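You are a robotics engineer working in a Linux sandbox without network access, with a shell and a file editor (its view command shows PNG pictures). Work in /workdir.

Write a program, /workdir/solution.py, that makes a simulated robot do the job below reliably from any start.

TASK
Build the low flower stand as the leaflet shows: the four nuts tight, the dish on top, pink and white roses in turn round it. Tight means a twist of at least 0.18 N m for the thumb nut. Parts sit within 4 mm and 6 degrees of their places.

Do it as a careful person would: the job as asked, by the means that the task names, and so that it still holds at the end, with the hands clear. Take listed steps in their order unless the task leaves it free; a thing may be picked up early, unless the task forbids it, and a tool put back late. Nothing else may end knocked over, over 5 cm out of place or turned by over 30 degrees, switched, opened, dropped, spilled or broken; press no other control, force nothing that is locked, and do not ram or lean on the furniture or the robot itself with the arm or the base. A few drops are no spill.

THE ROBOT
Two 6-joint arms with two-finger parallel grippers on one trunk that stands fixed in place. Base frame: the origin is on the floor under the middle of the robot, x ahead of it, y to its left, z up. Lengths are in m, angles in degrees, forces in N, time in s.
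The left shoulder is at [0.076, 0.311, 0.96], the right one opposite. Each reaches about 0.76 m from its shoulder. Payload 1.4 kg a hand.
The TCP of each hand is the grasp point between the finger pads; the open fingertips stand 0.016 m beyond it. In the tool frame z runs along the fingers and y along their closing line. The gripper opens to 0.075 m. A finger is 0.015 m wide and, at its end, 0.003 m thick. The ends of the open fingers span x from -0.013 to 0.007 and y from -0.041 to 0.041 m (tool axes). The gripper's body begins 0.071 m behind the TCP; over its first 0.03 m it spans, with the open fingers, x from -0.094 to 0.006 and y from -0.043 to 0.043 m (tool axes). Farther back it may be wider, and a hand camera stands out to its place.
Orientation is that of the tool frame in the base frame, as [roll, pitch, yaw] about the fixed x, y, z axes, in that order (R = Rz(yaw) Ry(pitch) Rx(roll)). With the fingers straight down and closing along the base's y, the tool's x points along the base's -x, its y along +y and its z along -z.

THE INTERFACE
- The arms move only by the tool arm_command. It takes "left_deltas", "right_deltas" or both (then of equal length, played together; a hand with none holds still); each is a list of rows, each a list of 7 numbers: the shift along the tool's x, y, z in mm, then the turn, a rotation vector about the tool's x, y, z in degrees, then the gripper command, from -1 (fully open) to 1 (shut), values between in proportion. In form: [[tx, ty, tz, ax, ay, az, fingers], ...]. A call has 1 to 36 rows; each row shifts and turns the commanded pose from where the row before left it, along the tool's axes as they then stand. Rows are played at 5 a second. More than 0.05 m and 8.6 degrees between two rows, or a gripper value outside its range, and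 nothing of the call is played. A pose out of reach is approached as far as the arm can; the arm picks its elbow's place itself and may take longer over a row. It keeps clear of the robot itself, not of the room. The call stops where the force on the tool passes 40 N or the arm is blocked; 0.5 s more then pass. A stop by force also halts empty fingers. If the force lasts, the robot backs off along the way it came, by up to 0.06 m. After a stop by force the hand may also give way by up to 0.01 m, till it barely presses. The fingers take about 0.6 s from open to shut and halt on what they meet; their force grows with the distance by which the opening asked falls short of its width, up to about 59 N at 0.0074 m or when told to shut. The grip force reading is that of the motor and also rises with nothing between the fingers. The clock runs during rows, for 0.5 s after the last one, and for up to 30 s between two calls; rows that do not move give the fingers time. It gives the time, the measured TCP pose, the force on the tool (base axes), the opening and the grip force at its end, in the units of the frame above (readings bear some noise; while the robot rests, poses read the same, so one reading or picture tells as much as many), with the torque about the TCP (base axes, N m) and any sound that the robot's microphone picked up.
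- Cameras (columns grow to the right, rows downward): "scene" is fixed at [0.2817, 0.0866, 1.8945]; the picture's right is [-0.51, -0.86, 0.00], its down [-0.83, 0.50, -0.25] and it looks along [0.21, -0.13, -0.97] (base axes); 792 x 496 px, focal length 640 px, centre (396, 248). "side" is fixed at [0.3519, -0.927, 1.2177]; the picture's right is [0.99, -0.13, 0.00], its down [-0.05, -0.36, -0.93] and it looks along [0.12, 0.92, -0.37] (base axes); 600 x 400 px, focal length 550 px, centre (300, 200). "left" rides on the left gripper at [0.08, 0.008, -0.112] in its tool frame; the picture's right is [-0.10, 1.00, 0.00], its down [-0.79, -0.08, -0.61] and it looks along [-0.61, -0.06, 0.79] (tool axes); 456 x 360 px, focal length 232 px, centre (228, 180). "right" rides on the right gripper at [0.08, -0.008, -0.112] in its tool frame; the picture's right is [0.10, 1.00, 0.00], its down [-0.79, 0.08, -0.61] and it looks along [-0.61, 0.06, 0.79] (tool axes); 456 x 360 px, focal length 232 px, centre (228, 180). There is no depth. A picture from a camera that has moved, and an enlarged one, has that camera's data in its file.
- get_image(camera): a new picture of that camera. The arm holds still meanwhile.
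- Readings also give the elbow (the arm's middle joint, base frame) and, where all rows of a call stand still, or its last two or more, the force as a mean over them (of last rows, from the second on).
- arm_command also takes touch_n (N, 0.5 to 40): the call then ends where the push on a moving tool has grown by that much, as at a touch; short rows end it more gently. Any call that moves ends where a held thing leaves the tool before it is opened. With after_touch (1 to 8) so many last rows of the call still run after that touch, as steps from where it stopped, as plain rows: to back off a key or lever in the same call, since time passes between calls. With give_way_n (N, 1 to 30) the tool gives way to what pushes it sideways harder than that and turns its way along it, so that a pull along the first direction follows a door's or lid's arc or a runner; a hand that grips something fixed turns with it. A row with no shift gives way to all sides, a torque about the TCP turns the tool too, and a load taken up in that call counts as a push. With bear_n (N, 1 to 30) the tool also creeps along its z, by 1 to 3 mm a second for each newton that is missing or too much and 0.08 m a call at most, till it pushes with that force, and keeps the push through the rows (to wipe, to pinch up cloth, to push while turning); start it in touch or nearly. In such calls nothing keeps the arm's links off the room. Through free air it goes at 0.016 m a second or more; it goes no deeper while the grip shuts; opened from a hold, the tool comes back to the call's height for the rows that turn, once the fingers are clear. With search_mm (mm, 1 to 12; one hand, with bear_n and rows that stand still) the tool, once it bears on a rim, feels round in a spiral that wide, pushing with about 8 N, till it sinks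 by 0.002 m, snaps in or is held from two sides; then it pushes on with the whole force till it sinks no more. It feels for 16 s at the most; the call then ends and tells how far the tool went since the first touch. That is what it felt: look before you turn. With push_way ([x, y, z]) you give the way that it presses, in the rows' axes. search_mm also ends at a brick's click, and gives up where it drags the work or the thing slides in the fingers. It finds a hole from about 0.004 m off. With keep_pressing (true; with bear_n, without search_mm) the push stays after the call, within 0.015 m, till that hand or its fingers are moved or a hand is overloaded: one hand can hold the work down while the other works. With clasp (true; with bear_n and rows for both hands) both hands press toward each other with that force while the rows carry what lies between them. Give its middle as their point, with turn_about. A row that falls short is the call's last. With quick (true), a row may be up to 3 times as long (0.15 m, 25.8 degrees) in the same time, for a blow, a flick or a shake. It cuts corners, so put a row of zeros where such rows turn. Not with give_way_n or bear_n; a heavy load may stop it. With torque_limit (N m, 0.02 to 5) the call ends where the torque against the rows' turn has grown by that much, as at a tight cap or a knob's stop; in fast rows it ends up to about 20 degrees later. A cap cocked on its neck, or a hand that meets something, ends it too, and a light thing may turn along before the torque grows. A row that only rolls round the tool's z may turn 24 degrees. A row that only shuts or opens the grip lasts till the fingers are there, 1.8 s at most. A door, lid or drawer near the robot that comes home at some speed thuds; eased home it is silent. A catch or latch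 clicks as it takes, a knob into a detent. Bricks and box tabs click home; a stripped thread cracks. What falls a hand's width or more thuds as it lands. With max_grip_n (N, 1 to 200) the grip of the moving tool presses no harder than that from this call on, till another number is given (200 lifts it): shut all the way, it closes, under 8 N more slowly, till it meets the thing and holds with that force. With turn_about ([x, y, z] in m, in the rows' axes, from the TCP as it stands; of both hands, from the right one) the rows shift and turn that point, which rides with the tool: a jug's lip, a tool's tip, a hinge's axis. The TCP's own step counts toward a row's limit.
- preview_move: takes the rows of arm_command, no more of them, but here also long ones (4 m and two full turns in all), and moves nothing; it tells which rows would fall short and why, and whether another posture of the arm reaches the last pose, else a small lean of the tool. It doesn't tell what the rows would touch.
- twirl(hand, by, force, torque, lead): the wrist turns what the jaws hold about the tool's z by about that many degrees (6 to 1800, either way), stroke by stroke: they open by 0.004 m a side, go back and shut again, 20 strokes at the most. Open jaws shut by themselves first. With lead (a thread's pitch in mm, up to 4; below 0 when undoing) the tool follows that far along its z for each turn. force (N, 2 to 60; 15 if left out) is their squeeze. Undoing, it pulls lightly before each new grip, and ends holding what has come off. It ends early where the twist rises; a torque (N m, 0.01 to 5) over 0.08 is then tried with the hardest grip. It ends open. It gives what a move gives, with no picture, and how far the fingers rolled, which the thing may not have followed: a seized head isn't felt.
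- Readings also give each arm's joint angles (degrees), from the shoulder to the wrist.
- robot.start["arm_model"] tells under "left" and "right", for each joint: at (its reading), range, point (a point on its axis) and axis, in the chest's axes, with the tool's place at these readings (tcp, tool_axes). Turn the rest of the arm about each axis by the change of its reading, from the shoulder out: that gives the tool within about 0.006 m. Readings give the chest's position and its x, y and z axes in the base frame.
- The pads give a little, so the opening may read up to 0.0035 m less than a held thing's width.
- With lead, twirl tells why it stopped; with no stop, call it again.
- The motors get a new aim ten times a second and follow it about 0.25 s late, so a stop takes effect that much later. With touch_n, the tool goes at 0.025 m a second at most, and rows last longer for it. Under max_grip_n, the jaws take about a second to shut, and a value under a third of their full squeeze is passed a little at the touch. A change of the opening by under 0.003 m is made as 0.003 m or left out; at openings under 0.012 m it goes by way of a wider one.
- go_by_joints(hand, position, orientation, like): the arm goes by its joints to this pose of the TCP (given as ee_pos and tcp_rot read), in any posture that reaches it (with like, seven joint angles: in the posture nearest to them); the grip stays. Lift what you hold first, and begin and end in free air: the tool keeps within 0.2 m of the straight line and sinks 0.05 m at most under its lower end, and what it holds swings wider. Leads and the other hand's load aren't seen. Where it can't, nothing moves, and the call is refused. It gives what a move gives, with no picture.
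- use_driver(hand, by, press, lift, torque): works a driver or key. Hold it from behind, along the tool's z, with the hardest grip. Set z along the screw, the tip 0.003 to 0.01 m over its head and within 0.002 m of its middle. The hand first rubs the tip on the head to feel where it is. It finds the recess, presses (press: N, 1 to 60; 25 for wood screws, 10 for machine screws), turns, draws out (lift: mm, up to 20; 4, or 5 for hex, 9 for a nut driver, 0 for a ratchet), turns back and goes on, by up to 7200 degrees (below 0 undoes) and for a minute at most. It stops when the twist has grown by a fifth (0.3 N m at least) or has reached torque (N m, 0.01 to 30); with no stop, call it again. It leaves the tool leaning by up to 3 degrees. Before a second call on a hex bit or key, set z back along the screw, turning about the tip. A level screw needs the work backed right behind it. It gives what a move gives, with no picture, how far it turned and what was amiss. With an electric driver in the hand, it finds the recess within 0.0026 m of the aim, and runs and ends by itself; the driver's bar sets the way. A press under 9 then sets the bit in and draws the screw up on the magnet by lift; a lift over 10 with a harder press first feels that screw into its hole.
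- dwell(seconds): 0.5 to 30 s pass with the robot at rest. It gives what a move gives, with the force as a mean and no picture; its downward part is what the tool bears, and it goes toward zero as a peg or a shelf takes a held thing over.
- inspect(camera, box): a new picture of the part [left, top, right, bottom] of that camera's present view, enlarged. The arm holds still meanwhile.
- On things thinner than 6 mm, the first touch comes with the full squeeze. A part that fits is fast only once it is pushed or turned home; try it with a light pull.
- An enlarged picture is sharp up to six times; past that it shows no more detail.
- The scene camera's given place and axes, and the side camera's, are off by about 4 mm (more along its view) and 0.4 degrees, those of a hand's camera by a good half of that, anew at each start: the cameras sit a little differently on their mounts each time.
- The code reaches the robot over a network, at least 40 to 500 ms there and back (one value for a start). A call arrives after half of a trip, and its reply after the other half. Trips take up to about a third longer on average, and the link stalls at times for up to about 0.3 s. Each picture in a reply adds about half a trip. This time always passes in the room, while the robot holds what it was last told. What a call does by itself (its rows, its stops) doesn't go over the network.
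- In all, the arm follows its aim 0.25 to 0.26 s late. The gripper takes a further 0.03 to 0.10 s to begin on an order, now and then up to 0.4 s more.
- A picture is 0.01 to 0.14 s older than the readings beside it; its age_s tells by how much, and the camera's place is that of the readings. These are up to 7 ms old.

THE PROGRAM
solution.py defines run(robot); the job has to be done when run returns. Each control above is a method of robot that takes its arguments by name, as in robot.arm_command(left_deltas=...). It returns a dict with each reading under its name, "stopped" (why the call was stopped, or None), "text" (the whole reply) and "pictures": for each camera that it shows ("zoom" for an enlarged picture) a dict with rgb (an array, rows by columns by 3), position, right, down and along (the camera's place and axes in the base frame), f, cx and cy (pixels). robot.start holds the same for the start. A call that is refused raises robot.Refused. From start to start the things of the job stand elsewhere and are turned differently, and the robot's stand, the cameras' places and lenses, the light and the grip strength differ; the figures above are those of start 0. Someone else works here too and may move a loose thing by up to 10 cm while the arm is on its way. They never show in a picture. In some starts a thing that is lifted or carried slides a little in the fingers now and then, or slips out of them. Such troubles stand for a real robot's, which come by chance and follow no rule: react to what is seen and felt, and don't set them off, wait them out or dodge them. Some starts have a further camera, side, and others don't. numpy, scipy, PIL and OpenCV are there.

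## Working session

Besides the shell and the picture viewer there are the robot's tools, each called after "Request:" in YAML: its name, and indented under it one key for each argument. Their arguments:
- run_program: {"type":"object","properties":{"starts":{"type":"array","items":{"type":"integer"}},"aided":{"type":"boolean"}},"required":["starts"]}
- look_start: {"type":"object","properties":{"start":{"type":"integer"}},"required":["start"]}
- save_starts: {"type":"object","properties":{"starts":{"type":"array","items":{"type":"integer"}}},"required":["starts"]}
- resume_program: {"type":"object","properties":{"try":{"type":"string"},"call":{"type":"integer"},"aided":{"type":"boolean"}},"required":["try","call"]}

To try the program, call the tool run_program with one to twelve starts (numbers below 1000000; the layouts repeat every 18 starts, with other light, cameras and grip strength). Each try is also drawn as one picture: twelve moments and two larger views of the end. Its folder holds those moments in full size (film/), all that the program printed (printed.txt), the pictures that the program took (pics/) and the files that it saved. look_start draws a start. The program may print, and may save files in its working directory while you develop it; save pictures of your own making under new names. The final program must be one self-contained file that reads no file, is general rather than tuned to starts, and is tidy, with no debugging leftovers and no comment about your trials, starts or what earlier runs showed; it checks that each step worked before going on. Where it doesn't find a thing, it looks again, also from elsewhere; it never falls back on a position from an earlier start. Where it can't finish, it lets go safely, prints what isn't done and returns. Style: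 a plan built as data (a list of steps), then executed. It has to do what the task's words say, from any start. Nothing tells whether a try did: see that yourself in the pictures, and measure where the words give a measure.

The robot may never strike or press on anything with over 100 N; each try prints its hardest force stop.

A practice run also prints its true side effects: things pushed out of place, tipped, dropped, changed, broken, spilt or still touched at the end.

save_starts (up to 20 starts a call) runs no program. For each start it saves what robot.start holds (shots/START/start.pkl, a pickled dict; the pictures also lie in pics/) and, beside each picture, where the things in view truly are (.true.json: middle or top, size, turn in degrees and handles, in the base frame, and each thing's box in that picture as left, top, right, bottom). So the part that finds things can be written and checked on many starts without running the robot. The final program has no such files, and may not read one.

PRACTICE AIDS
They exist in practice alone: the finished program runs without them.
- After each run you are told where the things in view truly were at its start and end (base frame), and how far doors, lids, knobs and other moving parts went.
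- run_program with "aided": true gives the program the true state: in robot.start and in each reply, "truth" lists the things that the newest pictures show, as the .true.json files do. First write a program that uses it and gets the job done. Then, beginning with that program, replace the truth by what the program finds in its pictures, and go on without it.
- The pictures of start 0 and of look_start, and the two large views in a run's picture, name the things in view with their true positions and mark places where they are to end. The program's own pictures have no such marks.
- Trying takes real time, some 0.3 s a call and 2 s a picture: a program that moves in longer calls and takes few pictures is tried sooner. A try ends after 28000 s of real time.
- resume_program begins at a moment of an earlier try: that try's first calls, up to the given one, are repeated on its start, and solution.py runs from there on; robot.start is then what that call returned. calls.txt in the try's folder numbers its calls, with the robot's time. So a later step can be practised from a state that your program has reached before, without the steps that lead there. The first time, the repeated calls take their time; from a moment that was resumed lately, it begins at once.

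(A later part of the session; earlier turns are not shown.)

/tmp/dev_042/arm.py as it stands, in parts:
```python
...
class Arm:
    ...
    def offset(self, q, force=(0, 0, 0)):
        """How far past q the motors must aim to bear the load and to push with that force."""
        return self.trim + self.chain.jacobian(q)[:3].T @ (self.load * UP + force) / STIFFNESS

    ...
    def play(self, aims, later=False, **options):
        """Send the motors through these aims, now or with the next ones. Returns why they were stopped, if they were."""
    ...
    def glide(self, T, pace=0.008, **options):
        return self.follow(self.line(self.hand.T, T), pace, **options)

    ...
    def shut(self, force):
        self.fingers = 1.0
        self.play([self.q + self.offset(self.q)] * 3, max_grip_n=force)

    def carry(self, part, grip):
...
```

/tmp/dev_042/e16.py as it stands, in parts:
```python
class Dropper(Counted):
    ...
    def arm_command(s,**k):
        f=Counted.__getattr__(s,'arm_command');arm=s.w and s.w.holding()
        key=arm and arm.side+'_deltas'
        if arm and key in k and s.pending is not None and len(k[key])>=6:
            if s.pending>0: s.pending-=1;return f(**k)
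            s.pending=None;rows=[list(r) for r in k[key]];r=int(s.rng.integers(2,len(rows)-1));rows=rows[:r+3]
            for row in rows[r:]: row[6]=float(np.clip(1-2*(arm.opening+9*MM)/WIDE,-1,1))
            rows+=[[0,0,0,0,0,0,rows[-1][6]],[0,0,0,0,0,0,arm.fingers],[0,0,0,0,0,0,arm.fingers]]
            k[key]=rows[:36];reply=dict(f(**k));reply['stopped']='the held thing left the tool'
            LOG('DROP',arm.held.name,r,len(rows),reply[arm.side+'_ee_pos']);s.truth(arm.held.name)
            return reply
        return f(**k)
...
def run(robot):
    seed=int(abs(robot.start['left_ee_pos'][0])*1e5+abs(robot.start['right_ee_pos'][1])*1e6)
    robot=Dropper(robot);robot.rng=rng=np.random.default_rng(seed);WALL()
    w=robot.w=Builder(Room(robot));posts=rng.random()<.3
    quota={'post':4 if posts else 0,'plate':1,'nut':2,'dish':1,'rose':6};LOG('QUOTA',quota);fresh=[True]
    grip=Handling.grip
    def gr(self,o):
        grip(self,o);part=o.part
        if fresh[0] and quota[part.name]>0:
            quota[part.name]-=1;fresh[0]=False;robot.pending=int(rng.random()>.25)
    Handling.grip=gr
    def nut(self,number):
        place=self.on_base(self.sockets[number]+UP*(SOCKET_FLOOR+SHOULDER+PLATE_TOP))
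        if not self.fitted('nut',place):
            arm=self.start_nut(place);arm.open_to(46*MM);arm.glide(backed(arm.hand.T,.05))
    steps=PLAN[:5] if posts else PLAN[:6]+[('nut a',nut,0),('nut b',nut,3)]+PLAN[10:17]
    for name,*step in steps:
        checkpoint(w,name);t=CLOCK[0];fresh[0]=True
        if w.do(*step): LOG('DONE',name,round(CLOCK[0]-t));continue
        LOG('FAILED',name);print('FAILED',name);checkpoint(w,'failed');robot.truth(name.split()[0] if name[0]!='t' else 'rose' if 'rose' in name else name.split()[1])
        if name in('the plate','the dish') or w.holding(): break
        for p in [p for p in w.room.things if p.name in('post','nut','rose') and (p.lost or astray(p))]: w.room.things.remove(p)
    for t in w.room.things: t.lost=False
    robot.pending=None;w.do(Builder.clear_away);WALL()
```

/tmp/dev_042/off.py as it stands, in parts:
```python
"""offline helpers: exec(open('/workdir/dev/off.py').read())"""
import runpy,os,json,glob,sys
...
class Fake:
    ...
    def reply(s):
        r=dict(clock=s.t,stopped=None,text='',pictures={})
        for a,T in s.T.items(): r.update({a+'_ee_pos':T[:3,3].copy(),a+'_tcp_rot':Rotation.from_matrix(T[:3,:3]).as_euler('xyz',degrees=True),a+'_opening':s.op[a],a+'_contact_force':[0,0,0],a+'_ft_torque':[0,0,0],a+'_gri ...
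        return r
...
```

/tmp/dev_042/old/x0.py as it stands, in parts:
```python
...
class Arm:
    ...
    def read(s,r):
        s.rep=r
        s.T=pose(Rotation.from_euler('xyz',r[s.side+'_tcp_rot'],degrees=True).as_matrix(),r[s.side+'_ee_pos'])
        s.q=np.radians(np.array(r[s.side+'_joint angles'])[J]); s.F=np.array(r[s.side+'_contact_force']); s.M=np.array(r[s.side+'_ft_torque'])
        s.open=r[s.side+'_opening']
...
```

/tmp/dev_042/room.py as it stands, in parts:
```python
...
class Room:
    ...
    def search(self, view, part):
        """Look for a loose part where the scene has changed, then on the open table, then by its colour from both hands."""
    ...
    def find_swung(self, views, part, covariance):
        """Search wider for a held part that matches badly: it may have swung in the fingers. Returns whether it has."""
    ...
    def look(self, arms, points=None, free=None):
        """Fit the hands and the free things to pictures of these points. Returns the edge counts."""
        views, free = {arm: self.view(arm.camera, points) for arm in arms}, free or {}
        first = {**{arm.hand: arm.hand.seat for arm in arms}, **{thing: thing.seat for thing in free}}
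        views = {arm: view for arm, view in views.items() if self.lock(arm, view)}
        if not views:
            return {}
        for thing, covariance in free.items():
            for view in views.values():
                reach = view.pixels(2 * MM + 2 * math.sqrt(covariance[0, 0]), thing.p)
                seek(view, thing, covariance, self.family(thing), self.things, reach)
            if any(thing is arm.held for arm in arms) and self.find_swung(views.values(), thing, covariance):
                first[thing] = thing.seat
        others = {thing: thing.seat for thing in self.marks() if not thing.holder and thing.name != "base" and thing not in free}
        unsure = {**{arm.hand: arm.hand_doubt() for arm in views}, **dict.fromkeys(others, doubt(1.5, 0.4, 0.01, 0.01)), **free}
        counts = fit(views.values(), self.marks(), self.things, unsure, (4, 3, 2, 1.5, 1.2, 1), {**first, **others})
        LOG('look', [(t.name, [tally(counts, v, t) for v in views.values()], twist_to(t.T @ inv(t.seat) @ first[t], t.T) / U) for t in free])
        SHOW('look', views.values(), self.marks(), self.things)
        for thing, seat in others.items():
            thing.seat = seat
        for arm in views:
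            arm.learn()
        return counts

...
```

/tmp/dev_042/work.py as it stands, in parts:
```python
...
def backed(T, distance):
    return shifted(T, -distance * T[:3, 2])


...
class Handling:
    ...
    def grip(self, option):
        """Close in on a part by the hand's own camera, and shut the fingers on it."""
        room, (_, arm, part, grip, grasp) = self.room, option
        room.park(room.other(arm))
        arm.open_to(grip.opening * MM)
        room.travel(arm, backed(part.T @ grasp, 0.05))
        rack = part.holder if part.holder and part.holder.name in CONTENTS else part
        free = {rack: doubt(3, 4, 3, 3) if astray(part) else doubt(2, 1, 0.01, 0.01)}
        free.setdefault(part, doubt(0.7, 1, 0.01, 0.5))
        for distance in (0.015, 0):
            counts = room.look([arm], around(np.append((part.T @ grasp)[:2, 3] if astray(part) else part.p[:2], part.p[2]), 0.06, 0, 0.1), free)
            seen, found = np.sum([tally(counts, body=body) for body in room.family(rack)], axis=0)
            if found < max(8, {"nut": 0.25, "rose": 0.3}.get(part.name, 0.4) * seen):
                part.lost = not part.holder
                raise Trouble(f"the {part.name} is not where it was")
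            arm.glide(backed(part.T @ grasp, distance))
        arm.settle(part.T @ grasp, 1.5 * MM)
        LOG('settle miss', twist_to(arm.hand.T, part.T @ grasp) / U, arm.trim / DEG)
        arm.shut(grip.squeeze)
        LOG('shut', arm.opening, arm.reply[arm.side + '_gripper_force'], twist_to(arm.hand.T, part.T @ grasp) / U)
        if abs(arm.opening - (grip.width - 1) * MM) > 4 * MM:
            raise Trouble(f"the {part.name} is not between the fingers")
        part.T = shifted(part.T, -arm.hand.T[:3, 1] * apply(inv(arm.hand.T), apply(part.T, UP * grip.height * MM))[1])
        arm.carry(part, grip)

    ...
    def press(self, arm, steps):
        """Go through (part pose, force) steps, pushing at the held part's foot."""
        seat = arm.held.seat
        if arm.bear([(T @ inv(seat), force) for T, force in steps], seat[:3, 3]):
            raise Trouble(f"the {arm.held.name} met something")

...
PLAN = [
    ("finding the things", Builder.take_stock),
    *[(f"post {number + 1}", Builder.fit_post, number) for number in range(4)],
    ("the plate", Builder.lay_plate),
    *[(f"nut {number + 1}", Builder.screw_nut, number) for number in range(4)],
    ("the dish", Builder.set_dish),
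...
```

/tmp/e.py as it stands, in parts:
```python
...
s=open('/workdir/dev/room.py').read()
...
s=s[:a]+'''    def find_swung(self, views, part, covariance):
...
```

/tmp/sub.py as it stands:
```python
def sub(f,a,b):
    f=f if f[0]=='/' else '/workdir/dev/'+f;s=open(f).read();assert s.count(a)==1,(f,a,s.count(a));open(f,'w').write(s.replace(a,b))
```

```bash
cd /workdir; awk '/^\[121[0-9] /,/^\[1275 /' runs/042_start77/log.txt | grep -v "lock\|  stand\|settle\|route" | cut -c1-200 | head -60; echo; awk '/^\[81[0-9] /,/^\[840 /' runs/042_start82/log.txt | grep -v "lock\|  stand\|settle\|route" | cut -c1-200 | head -30
```

```text
[1212 2662]   hold rose [0.66 0.66 0.66] [0. 0. 0. 0. 0. 0.]
[1212 2662] look [('rose', [(55, 34), (40, 31)], array([-0.04, -0.19,  0.09,  0.11, -0.15, -0.  ]))]
[1212 2662] hover [-0.49  1.71  0.61 -0.09 -0.08  0.22] [-0.05  0.04 -0.48  0.16  0.03 -0.11]
[1215 2667]   hold rose [0.69] [0. 0. 0. 0. 0. 0.]
[1215 2667] look [('rose', [(51, 33), (41, 34)], array([-0.09,  0.08, -0.  ,  0.07,  0.13, -0.  ]))]
[1215 2667] hover [ 0.33  1.02 -0.87 -0.1  -0.3   0.07] [-0.03  0.   -0.26 -0.08  0.01 -0.14]
[1216 2673] dipped [-0.55  0.6  -8.59 -0.18  0.19 -0.29]
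[1217 2677] sunk [ 1.64 -0.97  0.3  -0.21 -0.51 -0.07]
[1220 2678] SWUNG rose [0.56 0.72 0.56] [  2.86  -1.15 -10.97   0.69   0.36   0.  ]
[1220 2678] look [('rose', [(40, 36), (12, 5)], array([ 0.03,  0.08,  0.  , -0.  ,  0.  ,  0.  ]))]
[1220 2678] sits rose [ 2.93 -1.67 -9.98 -0.21 -0.25 -1.19]
[1223 2685]   hold rose [0.36 0.44 0.44] [0. 0. 0. 0. 0. 0.]
[1223 2685] look [('rose', [(75, 27), (50, 22)], array([-2.78,  2.17,  7.28,  0.11,  1.05,  0.03]))]
[1225 2685]   hold rose [0.63 0.49 0.41] [0. 0. 0. 0. 0. 0.]
[1225 2685] look [('rose', [(86, 50), (46, 38)], array([ 0.32, -0.36,  4.04, -1.33, -1.26, -0.  ]))]
[1231 2700]   hold rose [0.69] [0. 0. 0. 0. 0. 0.]
[1231 2700] look [('rose', [(49, 29), (42, 36)], array([ 0.39,  0.39, -0.22,  0.01,  0.07, -0.  ]))]
[1231 2700] hover [ 0.9  -0.87 -2.27 -0.09  0.25  0.13] [-0.03  0.06  0.15 -0.09  0.09 -0.01]
[1232 2707] dipped [ -0.78   2.3  -17.51  -0.22   0.65   0.24]
[1233 2710] sunk [ 1.97  0.32  0.2  -0.01 -0.56  0.33]
[1236 2712] SWUNG rose [0.52 0.69 0.52] [ 0.11  2.37 -8.07  2.83  1.72  0.04]
[1236 2712] look [('rose', [(36, 32), (12, 5)], array([-0.02,  0.15,  0.02,  0.04,  0.08,  0.  ]))]
[1236 2712] sits rose [ 0.02  3.16 -7.56  3.35  1.3   0.09]
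[1239 2718]   hold rose [0.71] [0. 0. 0. 0. 0. 0.]
[1239 2718] look [('rose', [(62, 32), (45, 36)], array([ 0.24, -0.99,  7.41, -1.87, -0.35,  0.03]))]
[1246 2732]   hold rose [0.7] [0. 0. 0. 0. 0. 0.]
[1246 2732] look [('rose', [(45, 25), (35, 31)], array([ 0.29, -0.47,  0.39, -0.81, -0.51,  0.01]))]
[1246 2732] hover [0.41 0.91 4.69 0.97 0.13 0.22] [-0.02  0.05 -0.47  0.25  0.13 -0.06]
[1252 2744]   hold rose [0.67 0.67 0.68] [0. 0. 0. 0. 0. 0.]
[1252 2744] look [('rose', [(47, 31), (42, 33)], array([-0.09,  0.09, -0.  , -0.13,  0.14,  0.  ]))]
[1252 2744] hover [ 0.72 -1.59 -1.32  0.07 -0.06  0.  ] [-0.03 -0.02  0.07 -0.23  0.05  0.02]
[1255 2751]   hold rose [0.64 0.4  0.66] [0. 0. 0. 0. 0. 0.]
[1255 2751] look [('rose', [(48, 28), (42, 33)], array([ 0.08, -0.04,  0.01,  0.02, -0.17, -0.  ]))]
[1255 2751] hover [-0.32 -0.49 -0.67 -0.14  0.51 -0.04] [-0.04  0.2  -0.37  0.16  0.04  0.02]
[1256 2756] dipped [ -0.24   2.67 -10.23   0.01   0.37   0.05]
[1257 2760] sunk [ 0.93  2.55 -0.49 -0.11  0.32  0.1 ]
[1260 2762] SWUNG rose [0.44 0.65 0.27] [-0.84  1.6  -7.54  3.27  0.88 -0.05]
[1260 2762] look [('rose', [(45, 34), (12, 6)], array([-0.2 ,  0.16,  0.01,  0.04, -0.01, -0.  ]))]
[1260 2762] sits rose [ 1.14  0.13 -0.17  0.55  1.11  0.53]
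[1264 2768] look [('rose', [(22, 15), (15, 8)], array([-0.29, -0.79,  0.2 , -0.17, -0.07, -0.  ]))]
[1264 2768] left rose 23 37
[1264 2768] sits rose [-0.29 -0.79  0.2  -0.17 -0.07 -0.  ]
[1264 2768] DONE the white rose in hole 8 184
[1264 2768] CHECKPOINT the last check
[1270 2787]   closer rose rack 259 315 [-0.37 -0.23 -0.   -0.   -0.   -0.42]
[1273 2796] look []
[1276 2804] look []
[1278 2804] look [('dish', [(137, 121), (146, 125)], array([ 0.82, -0.28,  0.  ,  0.  ,  0.  ,  2.84]))]
[1280 2804] look [('rose', [(18, 15), (3, 2)], array([ 0.26,  0.27,  0.43, -0.15,  0.02,  0.  ])), ('rose', [(16, 15), (12, 9)], array([ 0.2 ,  0.31,  0.64, -0.21,  0.04, -0.  ])), ('rose', [(17, 15),
[1280 2804] top rose 17 21
[1280 2804] top rose 24 28
[1280 2804] sits rose [ 0.2   0.31  0.64 -0.21  0.04 -0.  ]
[1280 2804] top rose 31 35
[1280 2804] sits rose [-0.17 -0.43  0.72  0.31 -0.28 -0.  ]
[1280 2804] top rose 5 6
[1280 2804] top rose 17 19
[1280 2804] top rose 15 19
[1280 2804] top rose 9 11
[1280 2804] top rose 10 13
[1280 2804] top -2.2282270125160433

[814 1902]   hold rose [0.71] [0. 0. 0. 0. 0. 0.]
[814 1902] look [('rose', [(73, 51), (42, 35)], array([ 0.06, -0.08,  0.04,  0.08, -0.12, -0.  ]))]
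[814 1902] hover [-0.96  0.6   2.53 -0.07 -0.06 -0.04] [ 0.02 -0.15 -0.36  0.15 -0.1   0.1 ]
[815 1907] dipped [ 1.68  0.21 -6.01 -0.05 -0.75  0.02]
[816 1911] sunk [ 0.46  0.57 -0.5   0.01 -0.09 -0.04]
[819 1913] SWUNG rose [0.34 0.61 0.24] [-4.78 12.43  3.92 14.15  4.67 -0.22]
[819 1913] look [('rose', [(58, 42), (9, 1)], array([ 0.06, -0.01,  0.02,  0.13, -0.06, -0.03]))]
[819 1913] sits rose [-2.36 18.    2.81 16.31  4.28 -0.55]
[822 1918]   hold rose [0.63 0.63 0.7 ] [0. 0. 0. 0. 0. 0.]
[822 1918] look [('rose', [(89, 67), (25, 6)], array([-0.22,  0.06,  0.11,  0.31,  0.41,  0.08]))]
[827 1930] SWUNG rose [0.49 0.48 0.68] [  4.02 -11.22  -0.75 -14.81  -5.2    0.47]
[827 1930] look [('rose', [(65, 41), (49, 36)], array([-0.06, -0.15, -0.06, -0.23,  0.23, -0.09]))]
[827 1930] hover [-5.21 10.44 -0.51 15.5   5.4  -0.57] [ 0.1  -0.18 -0.37  0.37 -0.17  0.2 ]
[832 1941]   hold rose [0.74] [0. 0. 0. 0. 0. 0.]
[832 1941] look [('rose', [(74, 54), (42, 34)], array([-0.09,  0.29, -0.11,  0.43,  0.12, -0.  ]))]
[832 1941] hover [-0.47 -0.33 -1.12 -0.28 -0.13 -0.11] [ 0.01 -0.05  0.04 -0.09  0.08  0.09]
[833 1946] dipped [ 0.62  0.76 -8.97  0.04 -0.22 -0.  ]
[834 1949] sunk [-0.12 -1.45 -0.46  0.01 -0.37  0.09]
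[837 1951]   hold rose [0.61 0.61 0.61] [0. 0. 0. 0. 0. 0.]
[837 1951] look [('rose', [(48, 29), (13, 11)], array([-0.15, -0.08,  0.22,  0.04, -0.  ,  0.  ]))]
[837 1951] sits rose [ 1.04 -0.3   0.29  0.13 -0.62  0.08]
[841 1956] look [('rose', [(36, 24), (16, 13)], array([ 0.74,  0.25,  0.44, -0.01, -0.03,  0.  ]))]
[841 1956] left rose 37 52
[841 1956] sits rose [ 0.74  0.25  0.44 -0.01 -0.03  0.  ]
[841 1956] DONE the pink rose in hole 1 140
[841 1956] CHECKPOINT the pink rose in hole 3
[846 1975] option rose right 0.91 [ 0.52 -0.27  0.75] 0 to [0.52 0.06 0.95] (47, 50, 50)
[850 1985] look [('rose rack', [(53, 52)], array([ 0.22,  0.51,  0.  , -0.  , -0.  ,  0.27])), ('rose', [(4, 4)], array([-0.02, -0.04, -0.  ,  0.02, -0.01,  0.  ]))]
[852 1988] look [('rose rack', [(54, 50)], array([ 0.21, -1.34,  0.  , -0.  , -0.  , -0.27])), ('rose', [(1, 1)], array([ 0.01, -0.08,  0.  ,  0.03,  0.  ,  0.  ]))]
[854 1993] shut 0.0369 11.2 [-1.26 -0.43 -2.51  0.08  0.49 -0.14]
```

```bash
cd /workdir; python - <<'E'
import glob,re
for f in sorted(glob.glob('runs/039_start*/log.txt')+glob.glob('runs/04[12]_start*/log.txt')):
    L=[l for l in open(f).read().split('\n') if not re.search(r'\] (lock|  stand|   settle|route)',l)]
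    for i,l in enumerate(L):
        if 'SWUNG' in l and 'sunk' in L[i-1]:
            print(f[5:16],l[:100],'|',re.sub(r'array.*','',L[i+1].split('look')[1]),'|',L[i+2].split('] ',1)[1][:60])
        if '  hold' in l and 'sunk' in L[i-1] and 'sits' not in L[i+2]:
            print(f[5:16],'NOT SEEN',l[:80],'|',re.sub(r'array.*','',L[i+1].split('look')[1]))
E
```

```text
039_start68 [960 2179] SWUNG rose [0.41 0.53 0.48] [1.69 7.44 0.08 5.02 4.89 0.35] |  [('rose', [(31, 20), (7, 3)],  | sits rose [ 2.82  7.8  -0.45  4.82  4.9   0.31]
039_start68 NOT SEEN [971 2198]   hold rose [0.52 0.44 0.53] [0. 0. 0. 0. 0. 0.] |  [('rose', [(16, 6), (8, 5)], 
039_start69 [779 1976] SWUNG dish [0.45 0.72 0.71] [ 3.37  2.46  0.36  1.32 -3.39  0.54] |  [('dish', [(205, 169), (265, 185)],  | sits dish [-0.77 -0.03  2.24 -0.03 -0.93 -0.13]
039_start73 [964 2712] SWUNG rose [0.38 0.52 0.38] [ 3.18 -1.93  0.08 -2.46 -3.8  -0.03] |  [('rose', [(19, 13), (0, 0)],  | sits rose [ 2.98 -2.66  1.19 -2.44 -3.48  0.13]
039_start74 [949 2189] SWUNG rose [0.59 0.74 0.59] [ 4.19 -2.42  0.03 -2.27 -3.65 -0.14] |  [('rose', [(19, 18), (14, 10)],  | sits rose [ 4.06 -2.19  0.97 -1.77 -3.79 -0.26]
039_start75 [1137 2658] SWUNG rose [0.53 0.68 0.49] [ 0.69  0.5   0.21  0.35 -1.32 -0.02] |  [('rose', [(16, 14), (10, 7)],  | sits rose [ 1.55  1.41  0.94  0.9  -1.52 -0.07]
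041_start76 [169 352] SWUNG post [0.64 0.64 0.92] [-1.58  0.85 -0.06  0.18 -1.28 -0.26] |  [('post', [(42, 42), (58, 54)],  | sits post [ 0.3   0.17  0.35  0.19 -0.79 -0.44]
042_start77 [801 1760] SWUNG dish [0.44 0.74 0.7 ] [ 3.06  1.72 -1.76  0.62 -2.62 -2.56] |  [('dish', [(214, 174), (265, 186)],  | sits dish [-0.62 -0.2   1.15  0.22 -1.56 -2.23]
042_start77 [1220 2678] SWUNG rose [0.56 0.72 0.56] [  2.86  -1.15 -10.97   0.69   0.36   0.  ] |  [('rose', [(40, 36), (12, 5)],  | sits rose [ 2.93 -1.67 -9.98 -0.21 -0.25 -1.19]
042_start77 [1236 2712] SWUNG rose [0.52 0.69 0.52] [ 0.11  2.37 -8.07  2.83  1.72  0.04] |  [('rose', [(36, 32), (12, 5)],  | sits rose [ 0.02  3.16 -7.56  3.35  1.3   0.09]
042_start77 [1260 2762] SWUNG rose [0.44 0.65 0.27] [-0.84  1.6  -7.54  3.27  0.88 -0.05] |  [('rose', [(45, 34), (12, 6)],  | sits rose [ 1.14  0.13 -0.17  0.55  1.11  0.53]
042_start78 [978 2251] SWUNG rose [0.6  0.78 0.76] [ 6.14 -3.19  0.54 -3.49 -6.38 -0.02] |  [('rose', [(19, 17), (12, 10)],  | sits rose [ 4.43 -2.63  1.   -3.49 -6.25 -0.34]
042_start81 [1052 2476] SWUNG rose [0.44 0.61 0.37] [ 0.14 -0.71  0.8   0.1   0.6  -0.  ] |  [('rose', [(44, 38), (9, 4)],  | sits rose [-0.41 -0.63  0.28  0.55  0.17  0.12]
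042_start82 [819 1913] SWUNG rose [0.34 0.61 0.24] [-4.78 12.43  3.92 14.15  4.67 -0.22] |  [('rose', [(58, 42), (9, 1)],  | sits rose [-2.36 18.    2.81 16.31  4.28 -0.55]
042_start83 [745 1812] SWUNG dish [0.38 0.69 0.69] [ 4.33  1.68 -2.74  1.21 -3.48 -1.18] |  [('dish', [(206, 161), (270, 188)],  | sits dish [-0.53  0.28  2.34  0.16 -1.47  0.16]
042_start83 [953 2324] SWUNG rose [0.61 0.74 0.58] [ 4.15 -1.99  0.87 -2.54 -5.71 -0.08] |  [('rose', [(17, 16), (13, 12)],  | sits rose [ 4.78 -2.68  1.37 -2.5  -6.29 -0.29]
042_start86 [729 1739] SWUNG rose [0.57 0.69 0.6 ] [-4.75  3.12 -9.21  1.47  0.39 -0.01] |  [('rose', [(42, 38), (12, 3)],  | sits rose [-4.82  2.12 -9.03  1.46  0.66 -0.13]
042_start87 [1066 2609] SWUNG rose [0.6  0.72 0.77] [-0.02 -1.39 -0.04 -1.66 -0.22  0.04] |  [('rose', [(41, 37), (12, 7)],  | sits rose [ 1.01 -2.16 -0.44 -1.68 -1.49 -1.09]
```

```bash
cd /workdir; export OMP_NUM_THREADS=1; python - <<'E'
exec(open('/tmp/sub.py').read())
sub('/workdir/dev/arm.py',"""        self.fingers = 1.0
        self.play([self.q + self.offset(self.q)] * 3, max_grip_n=force)
""","""        \"\"\"Shut the fingers, and wait till they press.\"\"\"
        self.fingers, aim = 1.0, self.q + self.offset(self.q)
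        for _ in range(4):
            self.play([aim] * 3, max_grip_n=force)
            if self.reply[self.side + "_gripper_force"] > force / 2:
                break
""")
sub('/workdir/dev/room.py',"""            if any(thing is arm.held for arm in arms) and self.find_swung(views.values(), thing, covariance):
""","""            # Of a rose that stands in its hole, too little shows for a wider search.
            if any(thing is arm.held and (arm.load or thing.name != "rose") for arm in arms) \\
                    and self.find_swung(views.values(), thing, covariance):
""")
sub('/workdir/dev/work.py',"""            arm.glide(backed(part.T @ grasp, distance))
""","""            arm.glide(backed(part.T @ grasp, distance), 0.008 if distance else 0.004)
""")
sub('/workdir/dev/off.py',"a+'_gripper_force':0","a+'_gripper_force':59")
sub('/workdir/dev/e16.py',"r=int(s.rng.integers(2,len(rows)-1))","r=int(s.rng.integers(2,min(len(rows)-1,15)))")
sub('/workdir/dev/e16.py',"posts=rng.random()<.3","posts=False")
sub('/workdir/dev/e16.py',"'plate':1,'nut':2,'dish':1,'rose':6}","'plate':int(rng.random()<.5),'nut':4,'dish':1,'rose':3}")
sub('/workdir/dev/e16.py',"[('nut a',nut,0),('nut b',nut,3)]+PLAN[10:17]","[('nut %d'%k,nut,k) for k in range(4)]+PLAN[10:14]")
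E
cat dev/e16.py | tail -25; grep -n "for attempt in range(8)" dev/work.py; ./mk.sh work.py e16.py; timeout 500 python /tmp/t16.py | tail -12 | cut -c1-200
```

```text
        LOG('TRUTH',[np.round(x['centre'],3).tolist() for x in r.get('truth',[]) if name in x['name']])
def run(robot):
    seed=int(abs(robot.start['left_ee_pos'][0])*1e5+abs(robot.start['right_ee_pos'][1])*1e6)
    robot=Dropper(robot);robot.rng=rng=np.random.default_rng(seed);WALL()
    w=robot.w=Builder(Room(robot));posts=False
    quota={'post':4 if posts else 0,'plate':int(rng.random()<.5),'nut':4,'dish':1,'rose':3};LOG('QUOTA',quota);fresh=[True]
    grip=Handling.grip
    def gr(self,o):
        grip(self,o);part=o.part
        if fresh[0] and quota[part.name]>0:
            quota[part.name]-=1;fresh[0]=False;robot.pending=int(rng.random()>.25)
    Handling.grip=gr
    def nut(self,number):
        place=self.on_base(self.sockets[number]+UP*(SOCKET_FLOOR+SHOULDER+PLATE_TOP))
        if not self.fitted('nut',place):
            arm=self.start_nut(place);arm.open_to(46*MM);arm.glide(backed(arm.hand.T,.05))
    steps=PLAN[:5] if posts else PLAN[:6]+[('nut %d'%k,nut,k) for k in range(4)]+PLAN[10:14]
    for name,*step in steps:
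        checkpoint(w,name);t=CLOCK[0];fresh[0]=True
        if w.do(*step): LOG('DONE',name,round(CLOCK[0]-t));continue
        LOG('FAILED',name);print('FAILED',name);checkpoint(w,'failed');robot.truth(name.split()[0] if name[0]!='t' else 'rose' if 'rose' in name else name.split()[1])
        if name in('the plate','the dish') or w.holding(): break
        for p in [p for p in w.room.things if p.name in('post','nut','rose') and (p.lost or astray(p))]: w.room.things.remove(p)
    for t in w.room.things: t.lost=False
    robot.pending=None;w.do(Builder.clear_away);WALL()
661:        for attempt in range(8):
[205 583] watch -0.3 2.24
[205 583] route right 0 0 [30. 30.]
[206 584] route right 0 0 [30. 30.]
[208 594]    settle [-0.45  0.    4.8  -0.17 -0.15  0.06]
[209 597]    settle [ 0.  0.  0.  0.  0. -0.]
[209 597] hover [ 0.  0.  0.  0.  0. -0.] [ 0.  0. -0.  0.  0.  0.]
[210 602] sunk [-0.   -0.   -0.75 -0.   -0.   -0.  ]
[214 613] DONE nut 3 108
[215 614] route left 0 0 [30. 30.]
[218 624] route right 0 0 [30. 30.]
[221 633] wall 21:20:06 46.172066468
```

```bash
cd /workdir; rm -rf /tmp/dev_043; cp -r dev /tmp/dev_043
```

```text
(no output)
```

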